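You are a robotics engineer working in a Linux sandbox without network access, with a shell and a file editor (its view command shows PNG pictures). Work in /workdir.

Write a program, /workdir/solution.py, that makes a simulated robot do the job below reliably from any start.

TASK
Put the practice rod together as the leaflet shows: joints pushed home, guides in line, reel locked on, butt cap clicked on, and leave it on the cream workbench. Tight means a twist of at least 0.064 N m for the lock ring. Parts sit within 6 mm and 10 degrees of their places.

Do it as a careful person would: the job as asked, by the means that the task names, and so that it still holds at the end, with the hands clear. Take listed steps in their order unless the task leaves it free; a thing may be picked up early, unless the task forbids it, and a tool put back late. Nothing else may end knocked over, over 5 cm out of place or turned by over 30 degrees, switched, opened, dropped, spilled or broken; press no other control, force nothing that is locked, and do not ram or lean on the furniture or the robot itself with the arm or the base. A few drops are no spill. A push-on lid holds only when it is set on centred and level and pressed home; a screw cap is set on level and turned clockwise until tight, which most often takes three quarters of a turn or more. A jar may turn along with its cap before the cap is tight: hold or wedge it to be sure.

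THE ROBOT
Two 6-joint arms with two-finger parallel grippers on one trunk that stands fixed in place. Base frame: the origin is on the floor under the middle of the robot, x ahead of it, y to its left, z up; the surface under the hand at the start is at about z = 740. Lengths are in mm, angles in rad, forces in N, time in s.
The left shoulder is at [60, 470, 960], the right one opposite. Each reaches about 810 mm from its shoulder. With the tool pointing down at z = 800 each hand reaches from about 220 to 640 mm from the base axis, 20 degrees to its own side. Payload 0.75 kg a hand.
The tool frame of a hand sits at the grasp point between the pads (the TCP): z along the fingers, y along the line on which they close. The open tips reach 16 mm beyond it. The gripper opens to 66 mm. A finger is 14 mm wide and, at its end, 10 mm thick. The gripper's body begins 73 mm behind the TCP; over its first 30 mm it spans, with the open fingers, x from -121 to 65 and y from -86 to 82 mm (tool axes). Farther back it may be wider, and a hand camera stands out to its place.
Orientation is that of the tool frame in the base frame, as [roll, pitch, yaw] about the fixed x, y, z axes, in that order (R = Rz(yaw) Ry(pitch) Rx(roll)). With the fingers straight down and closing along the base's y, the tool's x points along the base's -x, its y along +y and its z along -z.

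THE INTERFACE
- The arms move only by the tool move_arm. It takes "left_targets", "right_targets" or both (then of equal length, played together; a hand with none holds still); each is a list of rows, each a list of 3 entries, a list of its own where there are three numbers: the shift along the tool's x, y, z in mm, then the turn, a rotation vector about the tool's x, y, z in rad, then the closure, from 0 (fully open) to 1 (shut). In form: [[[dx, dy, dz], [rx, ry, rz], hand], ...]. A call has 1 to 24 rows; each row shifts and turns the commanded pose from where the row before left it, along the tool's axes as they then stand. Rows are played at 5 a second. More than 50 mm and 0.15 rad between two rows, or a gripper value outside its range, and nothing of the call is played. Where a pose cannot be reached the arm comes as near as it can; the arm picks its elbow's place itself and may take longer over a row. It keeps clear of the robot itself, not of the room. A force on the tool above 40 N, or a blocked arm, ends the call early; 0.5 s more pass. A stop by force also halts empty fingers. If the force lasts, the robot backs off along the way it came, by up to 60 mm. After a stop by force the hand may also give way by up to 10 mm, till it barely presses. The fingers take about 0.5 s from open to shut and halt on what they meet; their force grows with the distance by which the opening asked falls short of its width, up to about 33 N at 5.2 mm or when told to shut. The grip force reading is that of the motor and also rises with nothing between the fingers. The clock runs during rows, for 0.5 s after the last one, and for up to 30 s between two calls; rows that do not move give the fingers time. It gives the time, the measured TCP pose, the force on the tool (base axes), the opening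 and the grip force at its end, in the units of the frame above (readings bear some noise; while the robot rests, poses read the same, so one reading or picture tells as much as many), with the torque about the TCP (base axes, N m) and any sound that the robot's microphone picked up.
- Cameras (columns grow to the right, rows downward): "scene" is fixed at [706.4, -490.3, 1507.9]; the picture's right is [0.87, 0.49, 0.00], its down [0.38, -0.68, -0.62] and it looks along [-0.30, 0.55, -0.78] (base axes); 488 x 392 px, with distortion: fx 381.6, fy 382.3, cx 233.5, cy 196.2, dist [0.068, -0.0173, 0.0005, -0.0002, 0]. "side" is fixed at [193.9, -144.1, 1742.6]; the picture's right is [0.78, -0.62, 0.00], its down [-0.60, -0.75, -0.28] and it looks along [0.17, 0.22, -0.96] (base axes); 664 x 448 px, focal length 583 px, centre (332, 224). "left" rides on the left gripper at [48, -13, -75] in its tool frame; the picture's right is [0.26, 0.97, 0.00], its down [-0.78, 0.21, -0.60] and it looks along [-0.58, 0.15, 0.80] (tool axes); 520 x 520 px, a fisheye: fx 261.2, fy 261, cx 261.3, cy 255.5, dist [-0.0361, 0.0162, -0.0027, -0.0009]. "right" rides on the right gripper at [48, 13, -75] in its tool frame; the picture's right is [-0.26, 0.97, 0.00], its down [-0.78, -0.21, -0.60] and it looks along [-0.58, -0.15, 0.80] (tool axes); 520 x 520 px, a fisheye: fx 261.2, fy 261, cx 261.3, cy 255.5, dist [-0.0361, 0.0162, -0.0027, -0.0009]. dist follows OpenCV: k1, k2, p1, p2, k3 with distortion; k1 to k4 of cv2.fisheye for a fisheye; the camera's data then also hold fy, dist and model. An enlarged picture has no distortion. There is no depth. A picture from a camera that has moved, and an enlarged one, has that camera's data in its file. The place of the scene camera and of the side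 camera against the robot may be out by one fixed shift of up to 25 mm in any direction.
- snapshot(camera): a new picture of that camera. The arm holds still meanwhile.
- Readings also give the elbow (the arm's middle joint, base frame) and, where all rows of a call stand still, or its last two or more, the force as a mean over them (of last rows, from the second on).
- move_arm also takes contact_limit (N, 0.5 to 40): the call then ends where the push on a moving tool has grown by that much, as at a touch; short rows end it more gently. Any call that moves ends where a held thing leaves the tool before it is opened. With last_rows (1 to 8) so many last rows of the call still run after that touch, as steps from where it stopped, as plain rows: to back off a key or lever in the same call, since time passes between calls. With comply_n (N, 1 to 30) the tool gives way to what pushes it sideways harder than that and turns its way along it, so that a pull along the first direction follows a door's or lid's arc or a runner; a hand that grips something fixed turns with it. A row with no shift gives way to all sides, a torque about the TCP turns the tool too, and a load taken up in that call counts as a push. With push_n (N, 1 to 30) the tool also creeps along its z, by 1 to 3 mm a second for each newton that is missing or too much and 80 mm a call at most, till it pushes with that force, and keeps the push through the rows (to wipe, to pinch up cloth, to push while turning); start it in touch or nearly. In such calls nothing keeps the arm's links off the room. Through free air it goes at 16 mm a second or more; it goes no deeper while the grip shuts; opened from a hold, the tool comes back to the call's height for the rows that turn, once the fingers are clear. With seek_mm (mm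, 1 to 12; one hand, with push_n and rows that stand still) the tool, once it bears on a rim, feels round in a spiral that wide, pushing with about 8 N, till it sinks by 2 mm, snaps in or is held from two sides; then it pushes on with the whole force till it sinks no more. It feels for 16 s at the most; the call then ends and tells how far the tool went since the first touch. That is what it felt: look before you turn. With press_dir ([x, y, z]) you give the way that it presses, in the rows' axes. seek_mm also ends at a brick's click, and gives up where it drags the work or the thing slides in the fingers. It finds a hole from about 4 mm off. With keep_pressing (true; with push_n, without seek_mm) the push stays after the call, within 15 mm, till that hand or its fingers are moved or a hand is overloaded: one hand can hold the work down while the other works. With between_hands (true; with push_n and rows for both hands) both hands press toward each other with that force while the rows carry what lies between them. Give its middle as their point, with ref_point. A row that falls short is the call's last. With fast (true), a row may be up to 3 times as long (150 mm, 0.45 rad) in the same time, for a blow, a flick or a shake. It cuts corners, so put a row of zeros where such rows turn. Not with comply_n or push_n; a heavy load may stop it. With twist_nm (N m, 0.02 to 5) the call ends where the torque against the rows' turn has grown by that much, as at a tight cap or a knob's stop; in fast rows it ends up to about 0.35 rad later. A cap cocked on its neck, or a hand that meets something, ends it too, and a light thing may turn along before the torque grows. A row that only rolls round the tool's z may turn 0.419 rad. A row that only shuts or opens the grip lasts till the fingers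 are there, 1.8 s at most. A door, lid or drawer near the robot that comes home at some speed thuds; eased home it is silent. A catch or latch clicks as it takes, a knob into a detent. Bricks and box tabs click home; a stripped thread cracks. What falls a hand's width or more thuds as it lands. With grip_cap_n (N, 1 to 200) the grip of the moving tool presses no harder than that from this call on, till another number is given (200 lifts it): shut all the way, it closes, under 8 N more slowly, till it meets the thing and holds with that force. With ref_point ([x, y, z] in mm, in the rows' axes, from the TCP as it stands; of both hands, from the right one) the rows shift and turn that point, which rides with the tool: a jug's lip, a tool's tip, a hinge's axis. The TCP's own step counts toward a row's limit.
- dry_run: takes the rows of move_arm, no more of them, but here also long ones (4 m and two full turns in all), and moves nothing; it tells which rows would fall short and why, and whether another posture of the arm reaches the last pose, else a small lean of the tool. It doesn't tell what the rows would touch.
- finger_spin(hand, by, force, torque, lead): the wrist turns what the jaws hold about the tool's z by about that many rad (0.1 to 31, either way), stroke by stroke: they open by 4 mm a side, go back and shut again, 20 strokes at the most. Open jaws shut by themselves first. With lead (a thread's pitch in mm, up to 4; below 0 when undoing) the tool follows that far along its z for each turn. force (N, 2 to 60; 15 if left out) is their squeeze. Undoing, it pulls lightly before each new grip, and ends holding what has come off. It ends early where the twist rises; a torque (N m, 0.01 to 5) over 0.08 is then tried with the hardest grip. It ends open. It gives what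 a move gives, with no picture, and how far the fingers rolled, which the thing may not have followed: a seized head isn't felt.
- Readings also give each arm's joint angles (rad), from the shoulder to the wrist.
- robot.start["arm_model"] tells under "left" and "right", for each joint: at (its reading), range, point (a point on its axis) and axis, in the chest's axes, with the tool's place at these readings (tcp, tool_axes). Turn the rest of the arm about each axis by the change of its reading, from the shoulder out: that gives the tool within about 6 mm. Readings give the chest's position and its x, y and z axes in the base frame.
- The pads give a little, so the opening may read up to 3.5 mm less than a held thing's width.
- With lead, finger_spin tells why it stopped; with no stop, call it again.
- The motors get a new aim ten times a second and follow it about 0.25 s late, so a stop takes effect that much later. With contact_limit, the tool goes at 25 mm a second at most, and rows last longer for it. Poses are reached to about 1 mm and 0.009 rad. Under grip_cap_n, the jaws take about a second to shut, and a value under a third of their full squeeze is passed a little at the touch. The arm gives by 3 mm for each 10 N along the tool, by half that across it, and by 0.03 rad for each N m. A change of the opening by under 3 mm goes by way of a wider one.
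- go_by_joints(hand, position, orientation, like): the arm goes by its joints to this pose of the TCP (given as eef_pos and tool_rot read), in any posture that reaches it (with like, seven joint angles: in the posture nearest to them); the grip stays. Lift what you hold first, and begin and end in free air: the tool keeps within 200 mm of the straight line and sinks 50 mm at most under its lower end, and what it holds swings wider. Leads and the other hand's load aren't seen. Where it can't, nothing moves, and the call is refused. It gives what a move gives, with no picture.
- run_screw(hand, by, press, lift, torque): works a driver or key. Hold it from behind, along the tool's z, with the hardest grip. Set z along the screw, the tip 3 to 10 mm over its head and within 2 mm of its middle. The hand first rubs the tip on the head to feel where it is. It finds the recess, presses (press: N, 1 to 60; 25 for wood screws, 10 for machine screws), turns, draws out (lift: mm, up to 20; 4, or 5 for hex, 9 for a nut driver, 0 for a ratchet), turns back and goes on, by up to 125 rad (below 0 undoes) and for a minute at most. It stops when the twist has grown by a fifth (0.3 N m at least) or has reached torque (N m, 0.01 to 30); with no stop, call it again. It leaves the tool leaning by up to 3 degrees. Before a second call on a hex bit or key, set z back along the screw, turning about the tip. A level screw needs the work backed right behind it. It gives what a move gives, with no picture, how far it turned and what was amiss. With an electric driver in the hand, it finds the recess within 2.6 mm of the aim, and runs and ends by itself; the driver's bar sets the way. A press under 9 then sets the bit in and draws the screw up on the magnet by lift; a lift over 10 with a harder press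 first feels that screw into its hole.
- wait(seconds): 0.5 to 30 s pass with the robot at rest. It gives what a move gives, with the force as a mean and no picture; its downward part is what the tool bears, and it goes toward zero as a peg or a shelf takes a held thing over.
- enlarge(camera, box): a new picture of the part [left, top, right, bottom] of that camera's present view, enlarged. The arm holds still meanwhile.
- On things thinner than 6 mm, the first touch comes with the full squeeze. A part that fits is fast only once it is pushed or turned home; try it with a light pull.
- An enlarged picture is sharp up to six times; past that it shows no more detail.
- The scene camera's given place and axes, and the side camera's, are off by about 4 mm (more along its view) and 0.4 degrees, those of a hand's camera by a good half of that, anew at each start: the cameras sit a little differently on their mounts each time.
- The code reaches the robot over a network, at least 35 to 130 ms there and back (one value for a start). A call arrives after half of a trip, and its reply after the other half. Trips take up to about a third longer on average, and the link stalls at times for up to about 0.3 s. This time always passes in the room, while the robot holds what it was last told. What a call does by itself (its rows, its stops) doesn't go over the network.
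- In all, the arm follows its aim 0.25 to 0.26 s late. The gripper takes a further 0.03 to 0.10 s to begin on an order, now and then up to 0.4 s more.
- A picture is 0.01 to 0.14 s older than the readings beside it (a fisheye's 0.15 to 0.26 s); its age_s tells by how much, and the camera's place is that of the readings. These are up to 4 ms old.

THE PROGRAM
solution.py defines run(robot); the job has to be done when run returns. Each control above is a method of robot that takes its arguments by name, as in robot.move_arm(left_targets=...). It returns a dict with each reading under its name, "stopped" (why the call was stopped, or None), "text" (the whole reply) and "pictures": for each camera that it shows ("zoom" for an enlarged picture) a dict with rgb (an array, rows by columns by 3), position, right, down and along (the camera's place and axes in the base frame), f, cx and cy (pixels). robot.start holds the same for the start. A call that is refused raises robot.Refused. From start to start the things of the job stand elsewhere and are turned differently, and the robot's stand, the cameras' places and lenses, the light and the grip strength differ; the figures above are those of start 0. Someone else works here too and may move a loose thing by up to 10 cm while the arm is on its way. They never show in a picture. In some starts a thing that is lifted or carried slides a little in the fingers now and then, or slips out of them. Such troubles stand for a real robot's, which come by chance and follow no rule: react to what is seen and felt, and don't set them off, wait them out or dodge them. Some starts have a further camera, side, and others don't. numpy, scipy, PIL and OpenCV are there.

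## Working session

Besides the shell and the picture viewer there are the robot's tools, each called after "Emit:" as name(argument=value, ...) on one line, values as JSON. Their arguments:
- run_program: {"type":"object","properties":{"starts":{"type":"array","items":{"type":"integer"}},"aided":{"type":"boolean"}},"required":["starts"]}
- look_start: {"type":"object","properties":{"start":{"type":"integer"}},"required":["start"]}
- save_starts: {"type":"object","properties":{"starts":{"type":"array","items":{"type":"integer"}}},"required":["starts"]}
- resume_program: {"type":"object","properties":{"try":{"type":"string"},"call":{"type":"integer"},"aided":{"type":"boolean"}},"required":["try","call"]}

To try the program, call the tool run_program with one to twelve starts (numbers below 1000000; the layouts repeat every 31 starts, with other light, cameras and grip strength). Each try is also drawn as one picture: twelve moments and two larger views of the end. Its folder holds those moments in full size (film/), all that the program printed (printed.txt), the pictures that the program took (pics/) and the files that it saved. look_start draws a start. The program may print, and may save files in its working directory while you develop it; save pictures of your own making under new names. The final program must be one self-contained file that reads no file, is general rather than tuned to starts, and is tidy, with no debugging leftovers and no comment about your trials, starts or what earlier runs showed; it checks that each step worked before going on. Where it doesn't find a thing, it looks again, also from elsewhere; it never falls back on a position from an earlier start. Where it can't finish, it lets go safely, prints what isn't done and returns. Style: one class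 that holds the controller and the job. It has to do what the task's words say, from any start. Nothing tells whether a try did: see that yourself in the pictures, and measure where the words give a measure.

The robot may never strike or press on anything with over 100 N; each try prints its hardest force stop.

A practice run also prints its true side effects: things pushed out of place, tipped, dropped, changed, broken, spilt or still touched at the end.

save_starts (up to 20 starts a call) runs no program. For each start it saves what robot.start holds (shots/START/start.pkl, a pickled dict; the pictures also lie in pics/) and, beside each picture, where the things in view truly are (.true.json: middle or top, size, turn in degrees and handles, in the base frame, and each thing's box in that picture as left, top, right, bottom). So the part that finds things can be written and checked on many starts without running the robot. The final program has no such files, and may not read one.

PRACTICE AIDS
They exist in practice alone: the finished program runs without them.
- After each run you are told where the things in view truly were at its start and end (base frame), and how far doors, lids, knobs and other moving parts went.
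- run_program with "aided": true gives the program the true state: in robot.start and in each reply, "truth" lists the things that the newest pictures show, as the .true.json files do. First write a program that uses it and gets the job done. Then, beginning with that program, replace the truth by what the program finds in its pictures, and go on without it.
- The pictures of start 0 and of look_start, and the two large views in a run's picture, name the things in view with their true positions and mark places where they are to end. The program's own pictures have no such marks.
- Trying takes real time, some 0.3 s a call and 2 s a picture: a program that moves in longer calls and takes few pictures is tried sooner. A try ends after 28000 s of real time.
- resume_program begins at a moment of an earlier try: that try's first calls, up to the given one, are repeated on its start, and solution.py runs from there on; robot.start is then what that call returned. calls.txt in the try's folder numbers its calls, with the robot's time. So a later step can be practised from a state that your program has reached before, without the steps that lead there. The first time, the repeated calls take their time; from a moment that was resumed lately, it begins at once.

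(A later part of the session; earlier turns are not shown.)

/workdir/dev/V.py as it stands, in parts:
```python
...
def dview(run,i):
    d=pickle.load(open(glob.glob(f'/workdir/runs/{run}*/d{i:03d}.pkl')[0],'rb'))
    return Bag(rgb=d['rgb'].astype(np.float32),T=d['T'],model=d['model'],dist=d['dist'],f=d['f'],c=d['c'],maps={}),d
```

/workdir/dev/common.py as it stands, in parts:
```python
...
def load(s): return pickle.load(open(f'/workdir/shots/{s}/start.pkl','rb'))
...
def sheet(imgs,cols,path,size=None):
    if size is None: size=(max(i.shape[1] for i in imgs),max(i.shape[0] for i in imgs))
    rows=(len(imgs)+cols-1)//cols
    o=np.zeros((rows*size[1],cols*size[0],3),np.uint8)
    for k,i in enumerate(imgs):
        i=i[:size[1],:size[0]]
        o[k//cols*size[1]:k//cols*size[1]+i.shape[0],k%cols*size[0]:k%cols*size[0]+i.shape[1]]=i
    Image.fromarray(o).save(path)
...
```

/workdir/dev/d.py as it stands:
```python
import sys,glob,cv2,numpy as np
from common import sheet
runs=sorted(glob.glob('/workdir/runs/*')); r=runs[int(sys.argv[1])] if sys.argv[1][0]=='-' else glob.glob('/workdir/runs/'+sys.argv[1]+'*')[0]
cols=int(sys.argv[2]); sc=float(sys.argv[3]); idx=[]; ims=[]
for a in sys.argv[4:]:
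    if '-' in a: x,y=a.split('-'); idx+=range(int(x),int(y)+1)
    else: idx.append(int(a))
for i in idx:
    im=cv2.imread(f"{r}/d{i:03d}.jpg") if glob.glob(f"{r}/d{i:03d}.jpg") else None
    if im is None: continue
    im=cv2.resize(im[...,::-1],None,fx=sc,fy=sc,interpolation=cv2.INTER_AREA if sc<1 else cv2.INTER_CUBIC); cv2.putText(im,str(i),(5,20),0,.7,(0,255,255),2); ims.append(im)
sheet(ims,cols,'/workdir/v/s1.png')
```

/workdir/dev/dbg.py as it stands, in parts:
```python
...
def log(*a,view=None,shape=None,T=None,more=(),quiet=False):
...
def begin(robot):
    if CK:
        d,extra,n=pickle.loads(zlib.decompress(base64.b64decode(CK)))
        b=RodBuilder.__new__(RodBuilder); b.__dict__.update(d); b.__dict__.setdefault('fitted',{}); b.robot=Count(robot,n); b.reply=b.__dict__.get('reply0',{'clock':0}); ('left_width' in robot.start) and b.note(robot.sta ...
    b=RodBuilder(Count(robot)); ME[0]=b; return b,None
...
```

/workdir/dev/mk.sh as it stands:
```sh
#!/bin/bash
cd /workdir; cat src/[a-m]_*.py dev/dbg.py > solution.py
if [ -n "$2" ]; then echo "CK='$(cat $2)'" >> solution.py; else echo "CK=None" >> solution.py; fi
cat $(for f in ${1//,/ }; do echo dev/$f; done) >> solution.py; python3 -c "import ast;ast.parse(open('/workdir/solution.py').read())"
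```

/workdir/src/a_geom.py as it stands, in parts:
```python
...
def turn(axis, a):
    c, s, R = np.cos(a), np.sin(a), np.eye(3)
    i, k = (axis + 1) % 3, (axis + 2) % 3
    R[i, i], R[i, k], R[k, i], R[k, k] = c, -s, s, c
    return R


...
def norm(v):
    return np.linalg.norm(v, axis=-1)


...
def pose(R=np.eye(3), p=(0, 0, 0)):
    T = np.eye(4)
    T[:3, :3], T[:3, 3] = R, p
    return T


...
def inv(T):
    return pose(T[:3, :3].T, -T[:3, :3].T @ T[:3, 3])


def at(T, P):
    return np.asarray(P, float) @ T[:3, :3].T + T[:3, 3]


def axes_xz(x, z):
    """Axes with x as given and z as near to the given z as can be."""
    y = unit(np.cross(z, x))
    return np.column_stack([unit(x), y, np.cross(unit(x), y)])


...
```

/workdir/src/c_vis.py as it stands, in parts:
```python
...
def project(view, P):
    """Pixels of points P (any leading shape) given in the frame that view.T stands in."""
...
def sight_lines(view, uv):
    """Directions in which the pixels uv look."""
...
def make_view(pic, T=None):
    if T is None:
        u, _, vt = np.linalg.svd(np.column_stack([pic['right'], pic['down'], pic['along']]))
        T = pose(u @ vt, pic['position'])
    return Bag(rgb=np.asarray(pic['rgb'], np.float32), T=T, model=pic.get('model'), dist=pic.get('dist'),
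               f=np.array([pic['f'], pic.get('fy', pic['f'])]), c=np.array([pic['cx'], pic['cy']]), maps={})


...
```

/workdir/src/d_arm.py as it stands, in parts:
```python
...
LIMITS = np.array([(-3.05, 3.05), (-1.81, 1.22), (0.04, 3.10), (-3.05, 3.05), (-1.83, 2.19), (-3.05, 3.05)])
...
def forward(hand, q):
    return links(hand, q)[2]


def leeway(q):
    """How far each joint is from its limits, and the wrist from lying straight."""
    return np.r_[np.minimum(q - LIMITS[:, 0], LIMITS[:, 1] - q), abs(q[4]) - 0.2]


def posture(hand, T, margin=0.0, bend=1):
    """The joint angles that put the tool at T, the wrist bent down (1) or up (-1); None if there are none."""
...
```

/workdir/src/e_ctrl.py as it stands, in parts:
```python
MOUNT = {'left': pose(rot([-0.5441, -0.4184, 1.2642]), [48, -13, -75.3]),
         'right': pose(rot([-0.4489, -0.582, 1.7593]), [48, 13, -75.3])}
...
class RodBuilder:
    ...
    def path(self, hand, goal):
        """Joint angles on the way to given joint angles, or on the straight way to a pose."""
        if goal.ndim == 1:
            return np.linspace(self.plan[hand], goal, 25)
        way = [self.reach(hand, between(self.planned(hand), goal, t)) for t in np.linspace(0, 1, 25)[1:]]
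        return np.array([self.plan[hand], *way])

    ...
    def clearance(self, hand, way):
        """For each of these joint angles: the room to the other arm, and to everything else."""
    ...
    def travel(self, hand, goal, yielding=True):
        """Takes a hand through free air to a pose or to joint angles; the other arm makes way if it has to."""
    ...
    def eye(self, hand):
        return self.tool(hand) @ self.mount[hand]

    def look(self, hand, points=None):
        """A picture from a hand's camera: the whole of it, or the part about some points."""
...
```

```bash
cd /workdir/dev; cat t26.py; grep -n "SOUND" ../runs/032_start3/log.txt | cut -c1-120; awk '$1>470 && $1<500' ../runs/032_start3/log.txt | cut -c1-200; python3 - <<'E'
import sys; sys.path.insert(0,'/workdir/dev')
from common import load
import numpy as np
for s in range(0,31):
    p=load(s)['pictures']; print(s,{k:np.round(v['position']).astype(int).tolist() for k,v in p.items() if k in('scene','side')})
E
```

```text
exec(open('/workdir/solution.py').read())
import glob
def ck(run,n):
    d,_,_=pickle.loads(zlib.decompress(base64.b64decode(open(glob.glob(f'/workdir/runs/{run}/ck_{n}_*')[0]).read()))); return Bag(**d)
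for run,n,q1,k in (('032_start3','over_white',[-1.23,.43,1.12,-1.73,-1.17,1.7],4),('032_start3','ringup',[-.79,.37,2.1,-.39,-1.,-1.1],5)):
    b=ck(run,n); print(run,n,b.plan['left'])
    for q in np.linspace(b.plan['left'],q1,11):
        T=forward('left',q)@b.held['left'].H; print(T[:3,3].round(),at(T,-k*176*X).round())
84: 169.7  SOUND snap ['heard: snap']
155: 247.8  SOUND snap ['heard: snap']
207: 320.5  SOUND snap ['heard: snap']
257: 383.1  SOUND snap ['heard: snap']
299: 486.1  SOUND thud ['heard: thud']
330: 521.4  SOUND snap ['heard: snap']
382: 616.0  SOUND snap ['heard: snap']
400: 649.9  SOUND pop, thud, thud, thud, thud ['heard: pop, thud, thud, thud, thud']
404: 656.2  SOUND thud, thud ['heard: thud, thud']
 471.1 [114] see right butt 0.90 0.75 251 [-10.24   4.18  -0.81  -1.57   0.93  -0.14]
 473.5 [115] see right butt 0.89 0.78 277 [ 0.3   0.57 -0.22 -0.15  0.82 -0.02]
 473.5     off [ -0.55   0.14 -20.7 ]
 475.5     before closing [1.65 2.14 3.6 ]
 479.8 [116] see right butt 0.92 0.50 223 [-0.32 -0.71  0.73  0.11 -2.68  1.48]
 479.8     held at [65.26 -1.43 -0.43] dir [-0.94  0.03 -0.35] g 89.41 w 17.20
 479.8  stage 6.87 [ 0.42  0.11  2.8   0.79 -0.21 -0.07  0.05] [-1.23  0.43  1.12 -1.73 -1.17  1.7 ] [0.61 0.84 1.27 2.1  1.44 0.77]
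 479.8  travel left 2 [120.  47. 205. 141.]
 486.1  SOUND thud ['heard: thud']
 490.9 [117] see left white 0.81 0.15 73 [ 6.79  0.83  1.26 -3.21 -7.32 -1.01]
 490.9     held at [161.83  -0.19   9.42] dir [ 0.91 -0.04  0.41] g -169.03 w 7.90
 490.9  travel right 3 [191.  48.  24.  37.]
 498.7 [118] see right butt 0.90 0.27 232 [ 0.96 -0.01 -2.89  0.8   0.88 -0.63]
 498.7     held at [62.22 -1.47 -0.22] dir [-0.94  0.01 -0.34] g 88.31 w 16.90
0 {'scene': [706, -490, 1508], 'side': [194, -144, 1743]}
1 {'scene': [-120, 548, 1884], 'side': [124, -207, 1732]}
2 {'scene': [173, -697, 1401], 'side': [331, -138, 1773]}
3 {'scene': [328, -558, 1570], 'side': [539, -40, 1751]}
4 {'scene': [695, -488, 1496], 'side': [207, -210, 1747]}
5 {'scene': [115, -497, 1619], 'side': [384, 3, 1830]}
6 {'scene': [282, -611, 1539], 'side': [236, 43, 1821]}
7 {'scene': [625, -1071, 1593], 'side': [287, 140, 1748]}
8 {'scene': [400, -752, 1460], 'side': [74, -199, 2109]}
9 {'scene': [340, 785, 1338], 'side': [-81, 53, 2062]}
10 {'scene': [499, -736, 1382], 'side': [26, -2, 1754]}
11 {'scene': [-201, 407, 1327], 'side': [175, -435, 2000]}
12 {'scene': [74, -827, 1638], 'side': [224, 45, 1749]}
13 {'scene': [-71, 970, 1497], 'side': [266, -105, 1722]}
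14 {'scene': [503, -831, 1704], 'side': [-56, 137, 2070]}
15 {'scene': [615, 574, 1563], 'side': [173, -70, 1778]}
16 {'scene': [749, -575, 1454], 'side': [272, 120, 1766]}
17 {'scene': [-170, 1009, 1604], 'side': [101, 11, 2086]}
18 {'scene': [273, 724, 1382], 'side': [283, 34, 1756]}
19 {'scene': [236, -618, 1463], 'side': [67, -295, 2048]}
20 {'scene': [153, 775, 1371], 'side': [319, 233, 1783]}
21 {'scene': [-14, 976, 1513], 'side': [243, -213, 1774]}
22 {'scene': [275, -790, 1435], 'side': [9, -336, 2050]}
23 {'scene': [-71, 324, 1566], 'side': [52, 10, 2064]}
24 {'scene': [201, -903, 1741], 'side': [-23, 165, 1733]}
25 {'scene': [-218, 466, 1356], 'side': [164, 77, 1763]}
26 {'scene': [266, -696, 1425], 'side': [139, -22, 1750]}
27 {'scene': [81, 716, 1382], 'side': [261, -134, 1781]}
28 {'scene': [667, -629, 1515], 'side': [250, -288, 1774]}
29 {'scene': [546, -324, 1565], 'side': [71, 200, 1699]}
30 {'scene': [-172, -435, 1401], 'side': [50, -254, 2047]}
```

```bash
cd /workdir/dev; python3 t26.py 2>&1 | head -30; python3 d.py 033_start8 3 1 1 2 3 4 5
```

```text
032_start3 over_white [-0.65  0.75  1.58  1.44 -1.03 -0.91]
[ 408.   -8. 1035.] [ 449.   -7. 1738.]
[ 396.   -4. 1105.] [ 313.  180. 1780.]
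[ 380.    6. 1163.] [ 165.  321. 1755.]
[ 365.   17. 1211.] [  23.  391. 1699.]
[ 352.   25. 1251.] [ -97.  388. 1653.]
[ 346.   29. 1286.] [-177.  328. 1651.]
[ 347.   32. 1317.] [-202.  242. 1705.]
[ 357.   32. 1342.] [-160.  158. 1803.]
[ 373.   29. 1356.] [ -51.   89. 1915.]
[ 390.   19. 1356.] [ 110.   31. 2002.]
[ 400.   -2. 1343.] [ 292.  -33. 2038.]
032_start3 ringup [-0.44  0.43  1.64  1.73 -1.35 -1.06]
[ 395.  102. 1156.] [ 371.  157. 2034.]
[ 411.  100. 1175.] [ 473.  272. 2036.]
[ 430.  104. 1188.] [ 570.  388. 2009.]
[ 451.  113. 1193.] [ 656.  503. 1955.]
[ 472.  126. 1190.] [ 726.  613. 1878.]
[ 492.  143. 1179.] [ 776.  719. 1781.]
[ 508.  164. 1159.] [ 802.  817. 1670.]
[ 519.  186. 1133.] [ 802.  907. 1551.]
[ 524.  211. 1100.] [ 776.  987. 1430.]
[ 521.  237. 1063.] [ 722. 1057. 1311.]
[ 510.  263. 1024.] [ 642. 1114. 1201.]
```

View /workdir/v/s1.png

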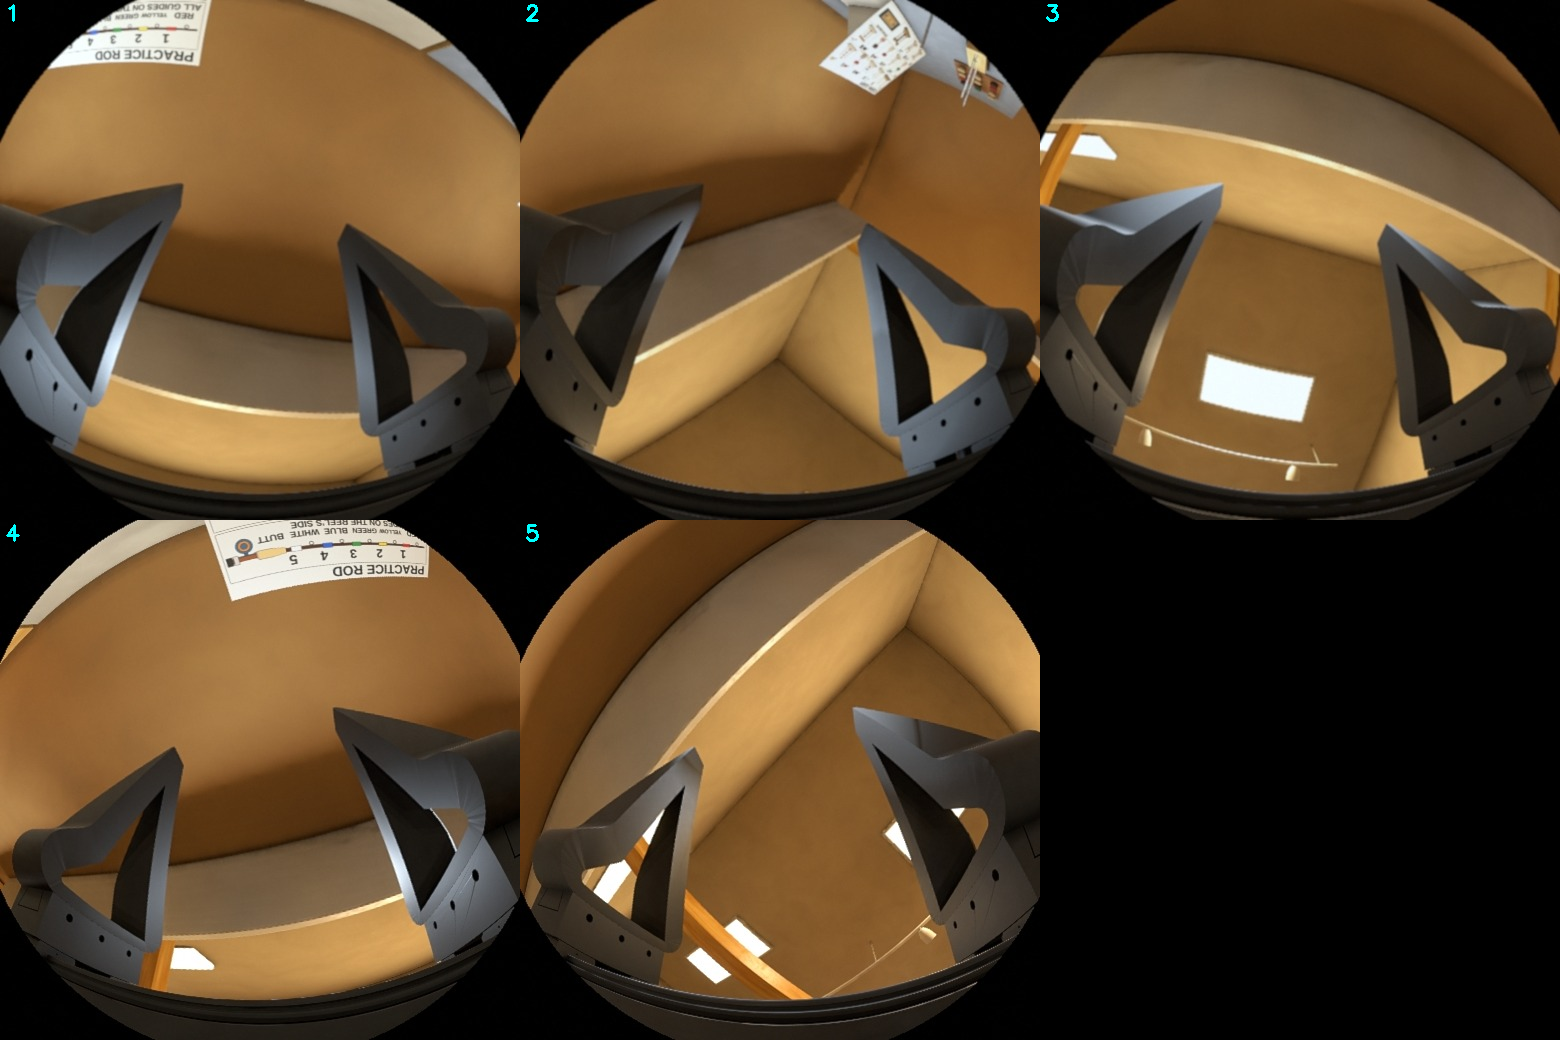

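```bash
cd /workdir; cat > dev/e23.py <<'E'
def main(robot):
    b,k=begin(robot)
    for h,p,R in (('left',(350,250,1330),axes_xz(X,Z)),('left',(250,250,1330),turn(1,-0.7)),('right',(330,-200,1330),axes_xz(X,Z)),('right',(380,-250,1330),turn(0,-.3)@turn(2,-1.2))):
        for bend in (-1,1):
            q=posture(h,pose(R,p),0.02,bend)
            if q is not None: break
        if q is None: log('no',h,p); continue
        b.travel(h,q); log(h,view=b.look(h))
E
dev/mk.sh e23.py
```

```text
(no output)
```

Emit:
run_program(starts=[3], aided=true)

```text
start 3: the program ran to its end; ended at 7 s after 3 calls; force stops 0; side effects: none; picture: runs/034_start3/film.png
truly, at the start (base frame, mm): cream workbench top [575.0, 30.0, 740.0], turned -90.0 degrees; red-banded rod section middle [509.0, 208.0, 764.0], turned -78.0 degrees; yellow-banded rod section middle [449.0, 196.0, 764.0], turned 97.0 degrees; green-banded rod section middle [575.0, 216.0, 765.0], turned -81.0 degrees; blue-banded rod section middle [479.0, 201.0, 758.0], turned 9.0 degrees; white-banded rod section middle [554.0, 213.0, 766.0], turned 100.0 degrees; cork-gripped butt section middle [576.0, -197.0, 766.0], turned -85.0 degrees; small fly reel middle [407.0, 23.0, 758.0], turned 171.0 degrees; lock ring middle [469.0, -116.0, 748.0], turned -176.0 degrees; butt cap middle [473.0, -227.0, 750.0], turned -73.0 degrees; blue small fly reel spool middle [402.0, 19.0, 775.0], turned to 0.0 degrees (shut 0.0, open 360.0); section rest middle [512.0, 206.0, 754.0], turned -81.0 degrees; grip rest middle [575.0, -187.0, 752.0], turned -86.0 degrees; leaflet middle [755.0, 12.0, 873.0], turned -83.0 degrees
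truly, at the end (base frame, mm): cream workbench top [575.0, 30.0, 740.0], turned -90.0 degrees; red-banded rod section middle [509.0, 208.0, 764.0], turned -78.0 degrees; yellow-banded rod section middle [449.0, 196.0, 764.0], turned 97.0 degrees; green-banded rod section middle [575.0, 216.0, 765.0], turned -81.0 degrees; blue-banded rod section middle [479.0, 201.0, 758.0], turned 9.0 degrees; white-banded rod section middle [554.0, 213.0, 766.0], turned 100.0 degrees; cork-gripped butt section middle [576.0, -197.0, 766.0], turned -85.0 degrees; small fly reel middle [407.0, 23.0, 758.0], turned 171.0 degrees; lock ring middle [469.0, -116.0, 748.0], turned -176.0 degrees; butt cap middle [473.0, -227.0, 750.0], turned -73.0 degrees; section rest middle [512.0, 206.0, 754.0], turned -81.0 degrees; blue small fly reel spool middle [402.0, 19.0, 775.0], turned to 0.0 degrees (shut 0.0, open 360.0)
truly, parts that move: blue small fly reel spool turns from 0 (shut) to 360 (open) degrees: 0 at the start, 0 to 0 on the way, 0 at the end
```

```bash
cd /workdir; cat runs/034_start3/log.txt | cut -c1-300 | tail -20; python3 dev/d.py 034_start3 2 1 1 2 3 4
```

```text
   0.0  no left (350, 250, 1330)
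   0.0  no left (250, 250, 1330)
   0.0  no right (330, -200, 1330)
   0.0  travel right 2 [ 76. 166. 317.  91.]
   7.0 [1] right
```

View /workdir/v/s1.png

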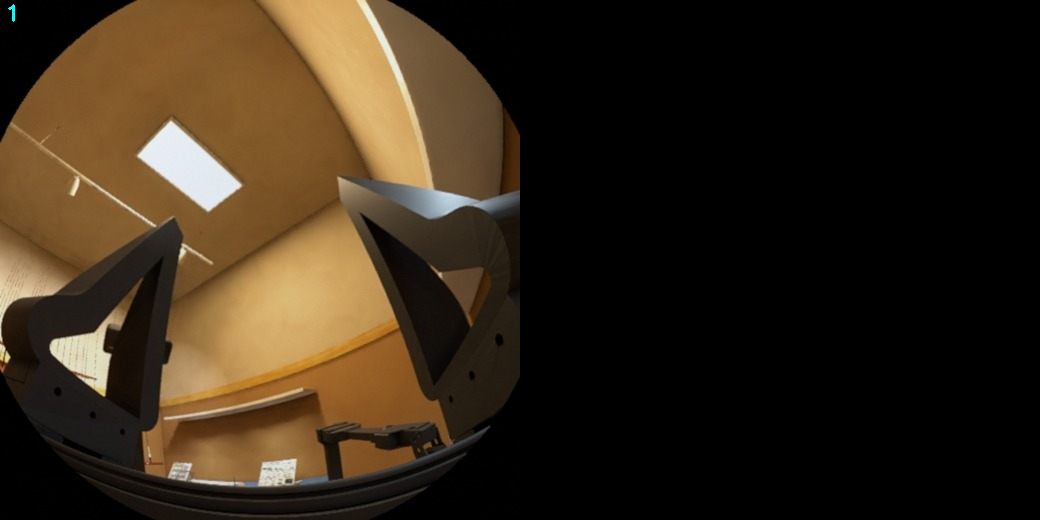

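```bash
cd /workdir; cat > dev/e23.py <<'E'
def main(robot):
    b,k=begin(robot)
    dice=np.random.default_rng(0)
    for h,c in (('right',(450,-300,1150)),('left',(450,300,1150)),('right',(300,-500,1250))):
        for i in range(20000):
            q=dice.uniform(*LIMITS.T*.9)
            T=forward(h,q); E=T@MOUNT[h]
            if norm(T[:3,3]-c)>150 or leeway(q).min()<.1: continue
            d=at(inv(E),(0,0,1500)); u=project(make_view(b.lens[h],E),np.array([0,0,1500.]))
            if d[2]>0 and norm(u-(260,170))<70 and b.clearance(h,[q]).min()>30 and posture(h,T,0,np.sign(q[4])) is not None and abs(posture(h,T,0,np.sign(q[4]))-q).max()<.01: break
        else: log('none'); continue
        b.travel(h,q); log(h,view=b.look(h))
E
sed -i 's/range(20000)/range(300000)/' dev/e23.py; dev/mk.sh e23.py
```

```text
(no output)
```

Emit:
run_program(starts=[3], aided=true)

```text
start 3: the program ran to its end; ended at 13 s after 3 calls; force stops 0; side effects: none; picture: runs/035_start3/film.png
truly, at the start (base frame, mm): cream workbench top [575.0, 30.0, 740.0], turned -90.0 degrees; red-banded rod section middle [509.0, 208.0, 764.0], turned -78.0 degrees; yellow-banded rod section middle [449.0, 196.0, 764.0], turned 97.0 degrees; green-banded rod section middle [575.0, 216.0, 765.0], turned -81.0 degrees; blue-banded rod section middle [479.0, 201.0, 758.0], turned 9.0 degrees; white-banded rod section middle [554.0, 213.0, 766.0], turned 100.0 degrees; cork-gripped butt section middle [576.0, -197.0, 766.0], turned -85.0 degrees; small fly reel middle [407.0, 23.0, 758.0], turned 171.0 degrees; lock ring middle [469.0, -116.0, 748.0], turned -176.0 degrees; butt cap middle [473.0, -227.0, 750.0], turned -73.0 degrees; blue small fly reel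 spool middle [402.0, 19.0, 775.0], turned to 0.0 degrees (shut 0.0, open 360.0); section rest middle [512.0, 206.0, 754.0], turned -81.0 degrees; grip rest middle [575.0, -187.0, 752.0], turned -86.0 degrees; leaflet middle [755.0, 12.0, 873.0], turned -83.0 degrees
truly, at the end (base frame, mm): cream workbench top [575.0, 30.0, 740.0], turned -90.0 degrees; red-banded rod section middle [509.0, 208.0, 764.0], turned -78.0 degrees; yellow-banded rod section middle [449.0, 196.0, 764.0], turned 97.0 degrees; green-banded rod section middle [575.0, 216.0, 765.0], turned -81.0 degrees; blue-banded rod section middle [479.0, 201.0, 758.0], turned 9.0 degrees; white-banded rod section middle [554.0, 213.0, 766.0], turned 100.0 degrees; cork-gripped butt section middle [576.0, -197.0, 766.0], turned -85.0 degrees; small fly reel middle [407.0, 23.0, 758.0], turned 171.0 degrees; lock ring middle [469.0, -116.0, 748.0], turned -176.0 degrees; butt cap middle [473.0, -227.0, 750.0], turned -73.0 degrees; section rest middle [512.0, 206.0, 754.0], turned -81.0 degrees; blue small fly reel spool middle [402.0, 19.0, 775.0], turned to 0.0 degrees (shut 0.0, open 360.0)
truly, parts that move: blue small fly reel spool turns from 0 (shut) to 360 (open) degrees: 0 at the start, 0 to 0 on the way, 0 at the end
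```

```bash
cd /workdir; cat runs/035_start3/log.txt | cut -c1-300 | tail -20; python3 dev/d.py 035_start3 2 1.5 1 2 3 4
```

```text
   0.0  travel right 2 [ 76. 166. 375.  72.]
  13.2 [1] right
  13.2  none
  13.2  none
```

View /workdir/v/s1.png

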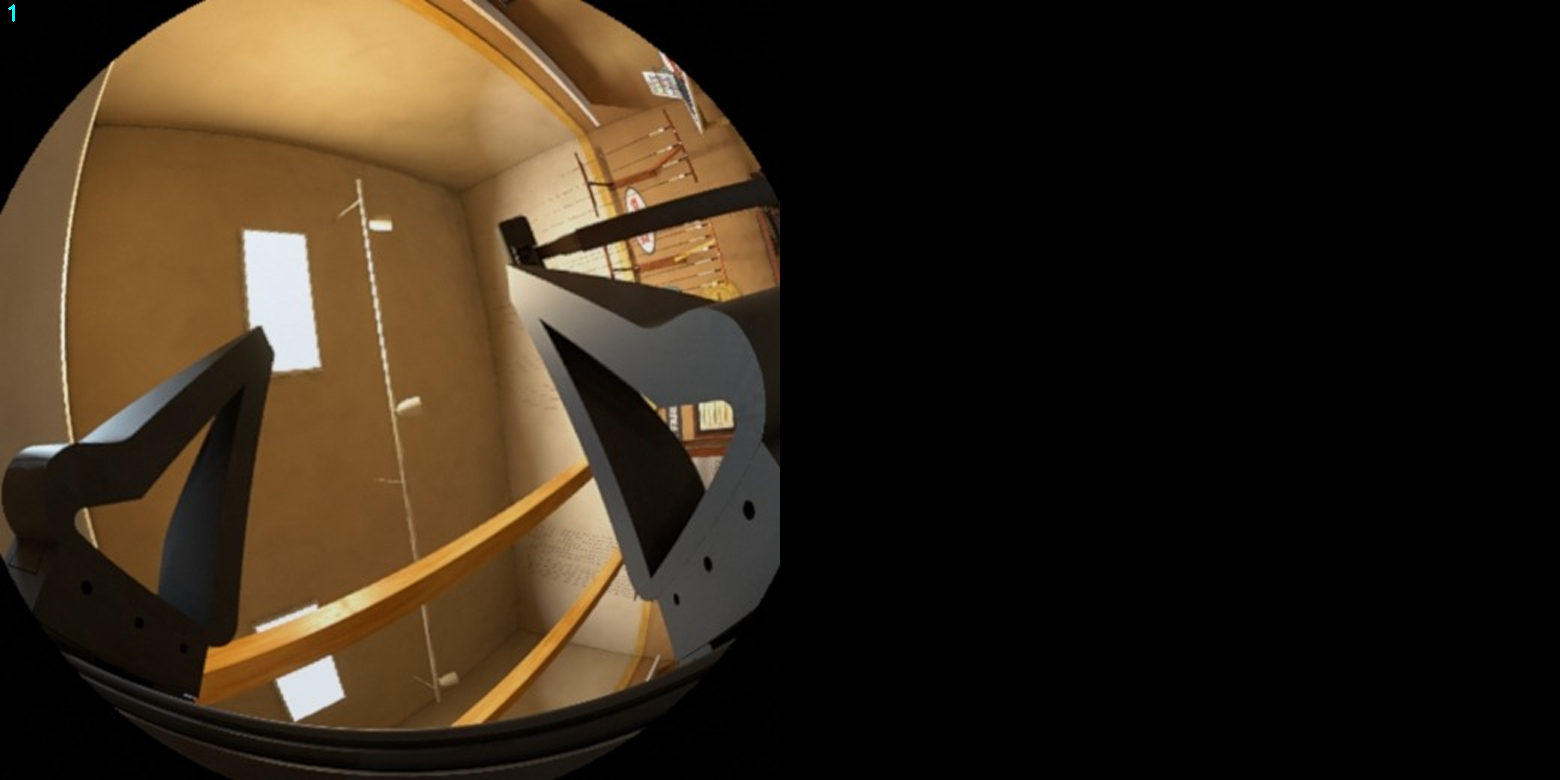

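```bash
cd /workdir/dev; cat > t27.py <<'E'
from V import *
a,_=dview('034_start3',1); b,_=dview('035_start3',1)
def tri(*r):
    A=0;c=0
    for v,u in r:
        d=sight_lines(v,u); M=np.eye(3)-np.outer(d,d); A=A+M; c=c+M@v.T[:3,3]
    return np.linalg.solve(A,c)
print(a.T[:3,3],b.T[:3,3])
print(tri((a,(138,345)),(b,(350,172))))
for v,us in ((a,[(106,325),(106,350),(171,345),(170,362)]),(b,[(334,149),(350,144),(358,168),(393,158),(467,135),(515,128)])):
    for u in us:
        d=sight_lines(v,u); e=v.T[:3,3]
        print(u,'y=0:',e-d*e[1]/d[1],'x=40:',e+d*(40-e[0])/d[0])
E
python3 t27.py; cd /workdir; python3 - <<'E'
import sys; sys.path.insert(0,'/workdir/dev')
from common import *
ims=[]
for s in (7,13,17,1,11,30):
    p=load(s)['pictures']['scene']['rgb']; ims.append(cv2.resize(np.asarray(p),(520,400)))
sheet(ims,3,'/workdir/v/s1.png')
E
```

```text
[ 408.38 -315.28 1271.82] [ 573.64 -236.08 1155.8 ]
[-171.04   18.03 1525.03]
(106, 325) y=0: [-374.3    0.  1645.2] x=40: [  40.   -166.89 1447.56]
(106, 350) y=0: [-348.57    0.   1548.49] x=40: [  40.   -161.85 1406.47]
(171, 345) y=0: [  -0.02    0.   1474.01] x=40: [  40.    -30.9  1454.19]
(170, 362) y=0: [  -4.55    0.   1437.34] x=40: [  40.    -34.01 1419.48]
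(334, 149) y=0: [  73.97    0.   1430.7 ] x=40: [  40.     16.05 1449.39]
(350, 144) y=0: [  68.03    0.   1389.96] x=40: [  40.     13.09 1402.95]
(358, 168) y=0: [-106.32    0.   1463.01] x=40: [  40.   -50.8 1396.9]
(393, 158) y=0: [-111.84    0.   1350.01] x=40: [  40.    -52.29 1306.99]
(467, 135) y=0: [ -89.14    0.   1125.58] x=40: [  40.    -46.   1131.47]
(515, 128) y=0: [-117.11    0.    985.44] x=40: [  40.    -53.7  1024.19]
```

View /workdir/v/s1.png

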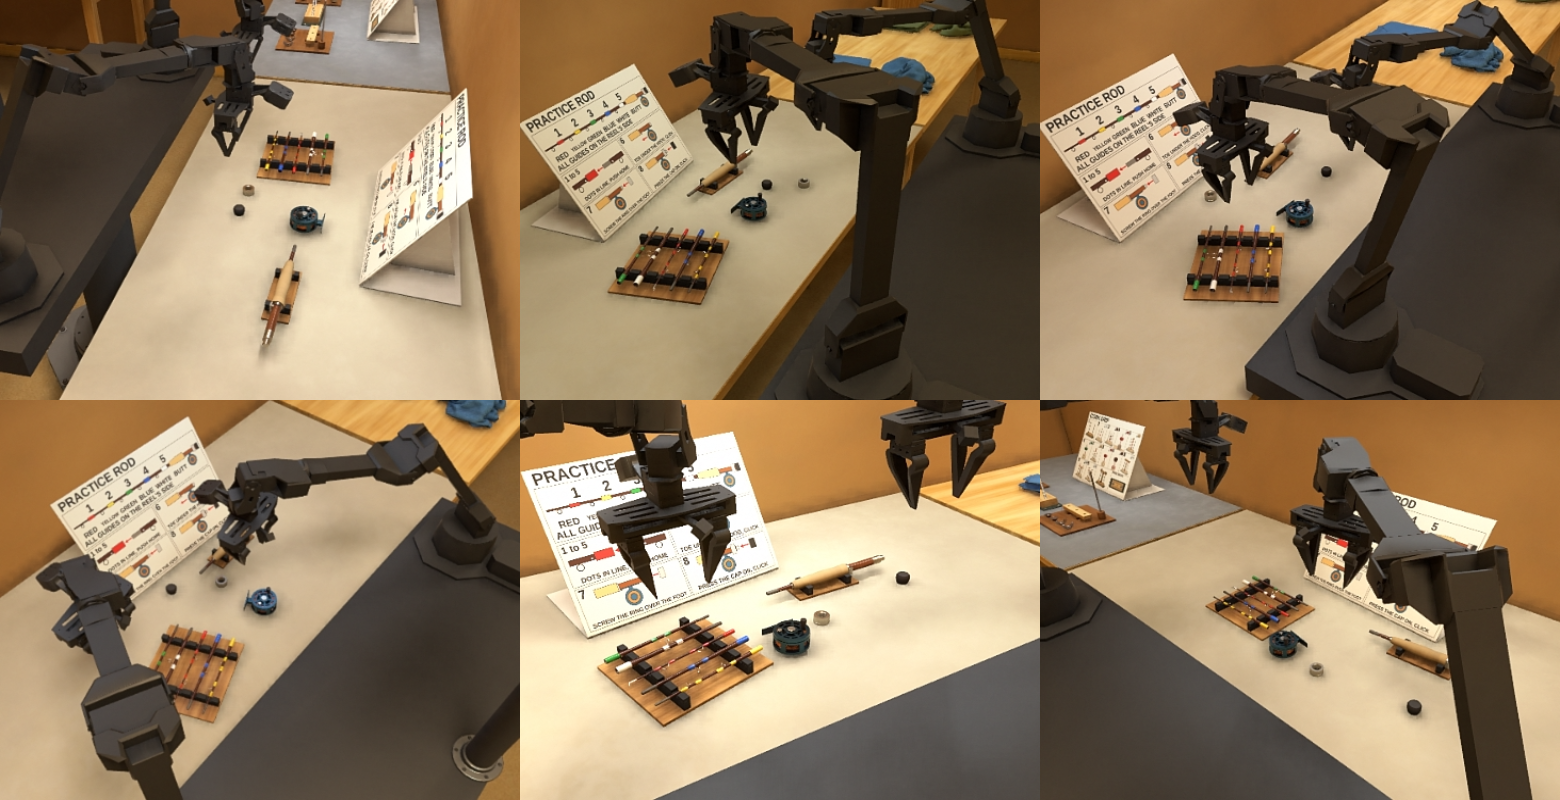

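```bash
cd /workdir
awk '$1>640' runs/032_start8/log.txt | cut -c1-170 | tail -42
```

```text
 673.4     end [284.1   -0.36   0.25] dir [-0.08 -0.83]
 675.8  relate [0.95 0.89] [196, 107]
 675.8     end [266.28   1.11  -0.48] dir [-0.16 -0.03]
 677.6  relate [0.96 0.9 ] [194, 156]
 677.6     end [260.33   2.2   -2.  ] dir [-0.34  0.21]
 679.6  relate [0.96 0.87] [184, 180]
 679.6     end [250.74  -0.45  -0.58] dir [ 0.   -0.19]
 683.5     off [-2.03 -2.2  -1.2   0.38  0.1  -0.35]
 687.4     roll -4.27 -2.56 False Mz -0.033
 687.4 [176]    ring 249.70 249.98 0.70 0.68 0.85
 687.4     off [ 0.19  0.29  0.64  1.26  0.01 -0.01]
 695.3     roll 4.80 2.22 False Mz -0.007
 695.3 [177] see left butt 0.81 0.29 534 [ 0.01 -0.01  0.02 -0.36  0.54  0.58]
 695.3     held at [144.2   -0.08  -0.27] dir [ 0.95 -0.    0.32] g -40.56 w 24.30
 697.5     off [ 0.59  1.06  0.41  0.81 -0.11  0.41]
 700.6     roll -4.80 -2.56 False Mz -0.009
 700.6 [178]    ring 248.84 248.80 0.64 0.62 0.83
 700.6     off [ 0.    0.57 -0.74  2.55 -0.08  0.38]
 709.3     roll 4.80 2.22 False Mz -0.008
 709.3 [179] see left butt 0.81 0.29 536 [ 0.17 -0.05 -0.02  0.01  0.22  0.79]
 709.3     held at [144.14  -0.21  -0.38] dir [ 0.94 -0.    0.33] g -40.11 w 24.30
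 711.5     off [ 0.22  0.62 -0.38  2.82 -0.3   1.01]
 714.4     roll -4.80 -2.56 False Mz -0.042
 714.4  CRASH Traceback (most recent call last):
  File "solution.py", line 1497, in run
    try: main(robot)
         ~~~~^^^^^^^
  File "solution.py", line 1562, in main
    fittings(b)
    ~~~~~~~~^^^
  File "solution.py", line 1538, in fittings
    f(); ckpt(b,n+'on')
    ~^^
  File "solution.py", line 1386, in fit_ring
    self.regrip_ring()
    ~~~~~~~~~~~~~~~~^^
  File "solution.py", line 1350, in regrip_ring
    ring = self.sight_ring() if back or self.plan['right'][5] < -2.4 else inv(self.skew) @ self.carried('left') @ self.fitted['ring']
           ~~~~~~~~~~~~~~~^^
  File "solution.py", line 1333, in sight_ring
    raise Setback('the ring is not seen on the rod')
<run_path>.Setback: the ring is not seen on the rod
```

```bash
cd /workdir; ls runs/032_start8/pics | tail -3; python3 - <<'E'
import sys,glob; sys.path.insert(0,'/workdir/dev')
from common import *
ims=[cv2.imread(f'/workdir/runs/032_start8/d{i}.jpg')[...,::-1] for i in (176,178,179)]
ims.append(cv2.imread(sorted(glob.glob('/workdir/runs/032_start8/pics/*.png'))[-1])[...,::-1])
sheet([cv2.resize(i,(700,700)) for i in ims],2,'/workdir/v/s1.png')
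E
```

```text
503_left.png
506_zoom.json
506_zoom.png
```

View /workdir/v/s1.png

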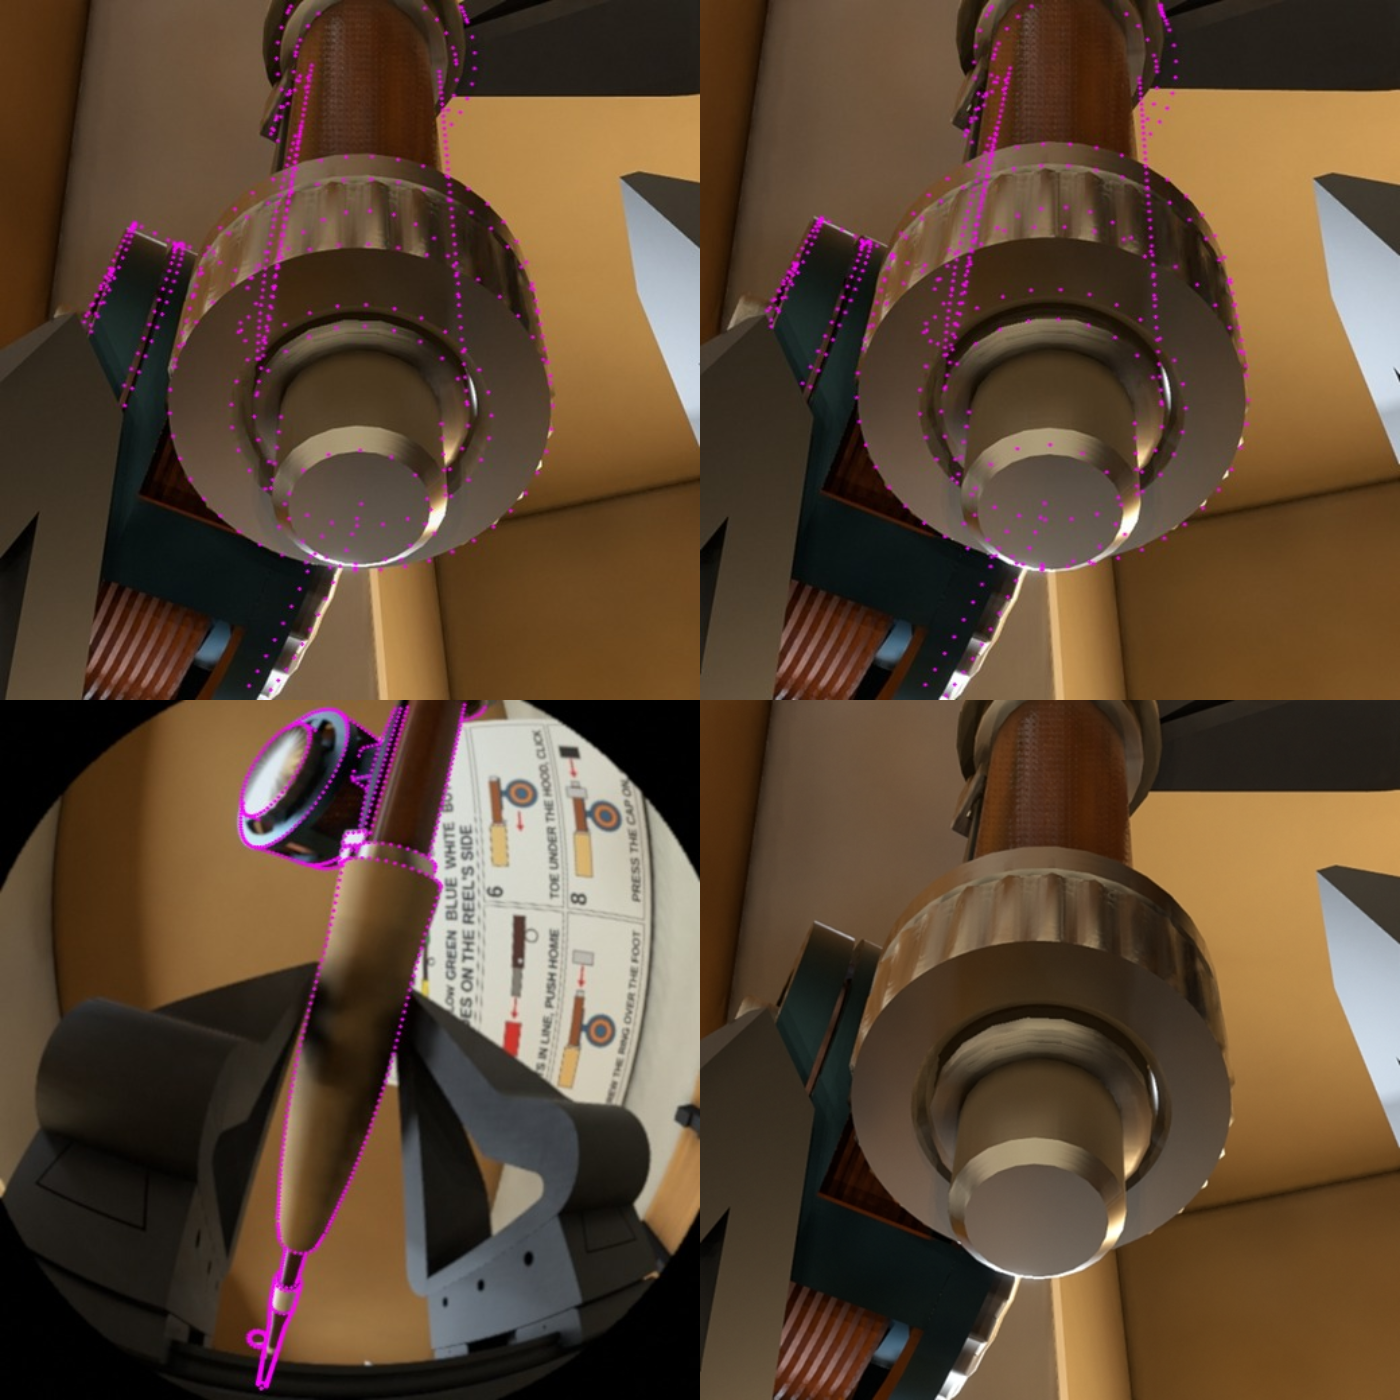

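```bash
cd /workdir; cat dev/sub.py; cat dev/fake.py dev/fakestub.py; cat dev/t25.py
```

```text
def sub(f,a,b,n=1):
    f='/workdir/'+f; s=open(f).read(); assert s.count(a)>=1,(f,a); open(f,'w').write(s.replace(a,b,n))
def cut(f,a,b,new):
    """replace from the start of a up to the start of b (b=None: end)"""
    f='/workdir/'+f; s=open(f).read(); i=s.index(a); j=len(s) if b is None else s.index(b,i+1); open(f,'w').write(s[:i]+new+s[j:])
"""kinematic dry run of solution.py: python3 fake.py START.. (vision stubbed)"""
import sys,os,time,pickle,json,glob
os.environ['OMP_NUM_THREADS']='1'
src=open('/workdir/solution.py').read(); exec(src)
from common import load,truth
os.makedirs('/tmp/fk',exist_ok=True); os.chdir('/tmp/fk')
class Fake:
    Refused=KeyError
    def __init__(s,n):
        s.start=dict(load(n)); s.start['truth']=[dict(v,name=k) for k,v in truth(n).items()]; s.q={}; s.w={h:66. for h in HANDS}; s.t=0; s.calls=0
        for h in HANDS: s.q[h]=np.array(s.start[h+'_joint angles'])[[0,1,3,4,5,6]]*s.sg(h)
    def sg(s,h): return np.array([-SIDE[h],1,1,-SIDE[h],1,-SIDE[h]])
    def out(s):
        r=dict(stopped=None,text='',clock=s.t); s.calls+=1
        for h in HANDS: r.update({h+'_joint angles':np.insert(s.q[h]*s.sg(h),2,0),h+'_width':s.w[h],h+'_grasp_force':32,h+'_force':[0,0,0],h+'_moment':[0,0,0]})
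        return r
    def move_arm(s,**k):
        for h in HANDS:
            rows=k.get(h+'_targets',[])
            T=forward(h,s.q[h])
            for d,r,c in rows:
                assert norm(np.array(d))<=50 and norm(np.array(r))<=(.15 if any(d) or any(r[:2]) else .419),(d,r)
                T=T@pose(rot(r),d); s.w[h]=max(4,66*(1-c))
            if rows:
                q=posture(h,T,-.04,np.sign(s.q[h][4])); assert q is not None,(h,T); s.q[h]=q; n=len(rows)
        s.t+=n*.2+.6; return s.out()
    def go_by_joints(s,hand,like,**k): s.q[hand]=np.delete(like,2)*s.sg(hand); s.t+=2; return s.out()
    def wait(s,**k): return s.out()
    def enlarge(s,camera,box): return dict(text='',pictures={'zoom':s.start['pictures'][camera]})
    def finger_spin(s,hand,**k): s.w[hand]=36; return s.out()
    def snapshot(s,camera): s.calls+=1; return dict(text='',pictures=s.start['pictures'],truth=s.start['truth'])
def stub():
    R=RodBuilder
    R.find_mount=lambda s,h:True
    def fo(s,shape,T,views=6):
        for h in HANDS:
            for q in s.sight_poses(h,T[:3,3],views): s.travel(h,q)
            s.travel(h,PARK[h])
        return T
    R.find_offsets=fo
    R.see=lambda s,hand,name,T,*a,**k:T
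    R.relate=lambda *a,**k:{h:None for h in HANDS}
    globals()['find_dot']=lambda *a:np.zeros(2)
    _i=R.__init__
    def init(s,r): _i(s,r); s.lag={h:np.zeros((2,6)) for h in HANDS}
    R.__init__=init
stub()
if os.path.exists('/workdir/dev/fakestub.py'): exec(open('/workdir/dev/fakestub.py').read())
for n in map(int,sys.argv[1:]):
    if os.path.exists('log.txt'): os.remove('log.txt')
    f=Fake(n); t=time.time()
    try: run(f); r='ok'
    except Setback as e: r=repr(e)
    L=open('log.txt').read().split('\n')
    print(n,r,'sim %.0f calls %d cpu %.0f'%(f.t,f.calls,time.time()-t),'stages',[l.split()[2] for l in L if ' stage ' in l],'yield',sum('making way' in l for l in L),flush=True)
RodBuilder.sight_ring=lambda s:inv(s.skew)@s.carried('left')@s.fitted['ring']
_t=RodBuilder.turn_ring
RodBuilder.turn_ring=lambda s,by,step:_t(s,by,step) or s.fitted['ring'][0,3]<=LOCKED
RodBuilder.heard_click=lambda s:True
exec(open('/workdir/solution.py').read())
from common import truth
for s in range(31):
    t=truth(s); T=buttT(t['cork-gripped butt section']); g=best_grip('right','butt',T)
    b=Bag(t0=t,place={})
    try: places(b)
    except Exception: b.place={}
    def d(g): return None if g is None else np.round([x if abs(x)>3 else x/DEG for x in g.__defaults__]).astype(int).tolist()
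    print(s,T[:3,3].round(),d(g),*[(n,d(best_grip('right',n,P)) or ('L',d(best_grip('left',n,P)))) for n,P in b.place.items()])
T=buttT(truth(12)['cork-gripped butt section'])
for l in (20,30,40):
    G=grasp(T,106,rot(T[:3,0]*-l*DEG)@-Z,-1,35*DEG); print(G[:3,2],posture('right',G,-1),posture('right',shift(0,0,90)@G,-1))
    G=grasp(T,106,rot(T[:3,0]*l*DEG)@-Z,-1,35*DEG); print(G[:3,2],posture('right',G,-1),posture('right',shift(0,0,90)@G,-1))
```

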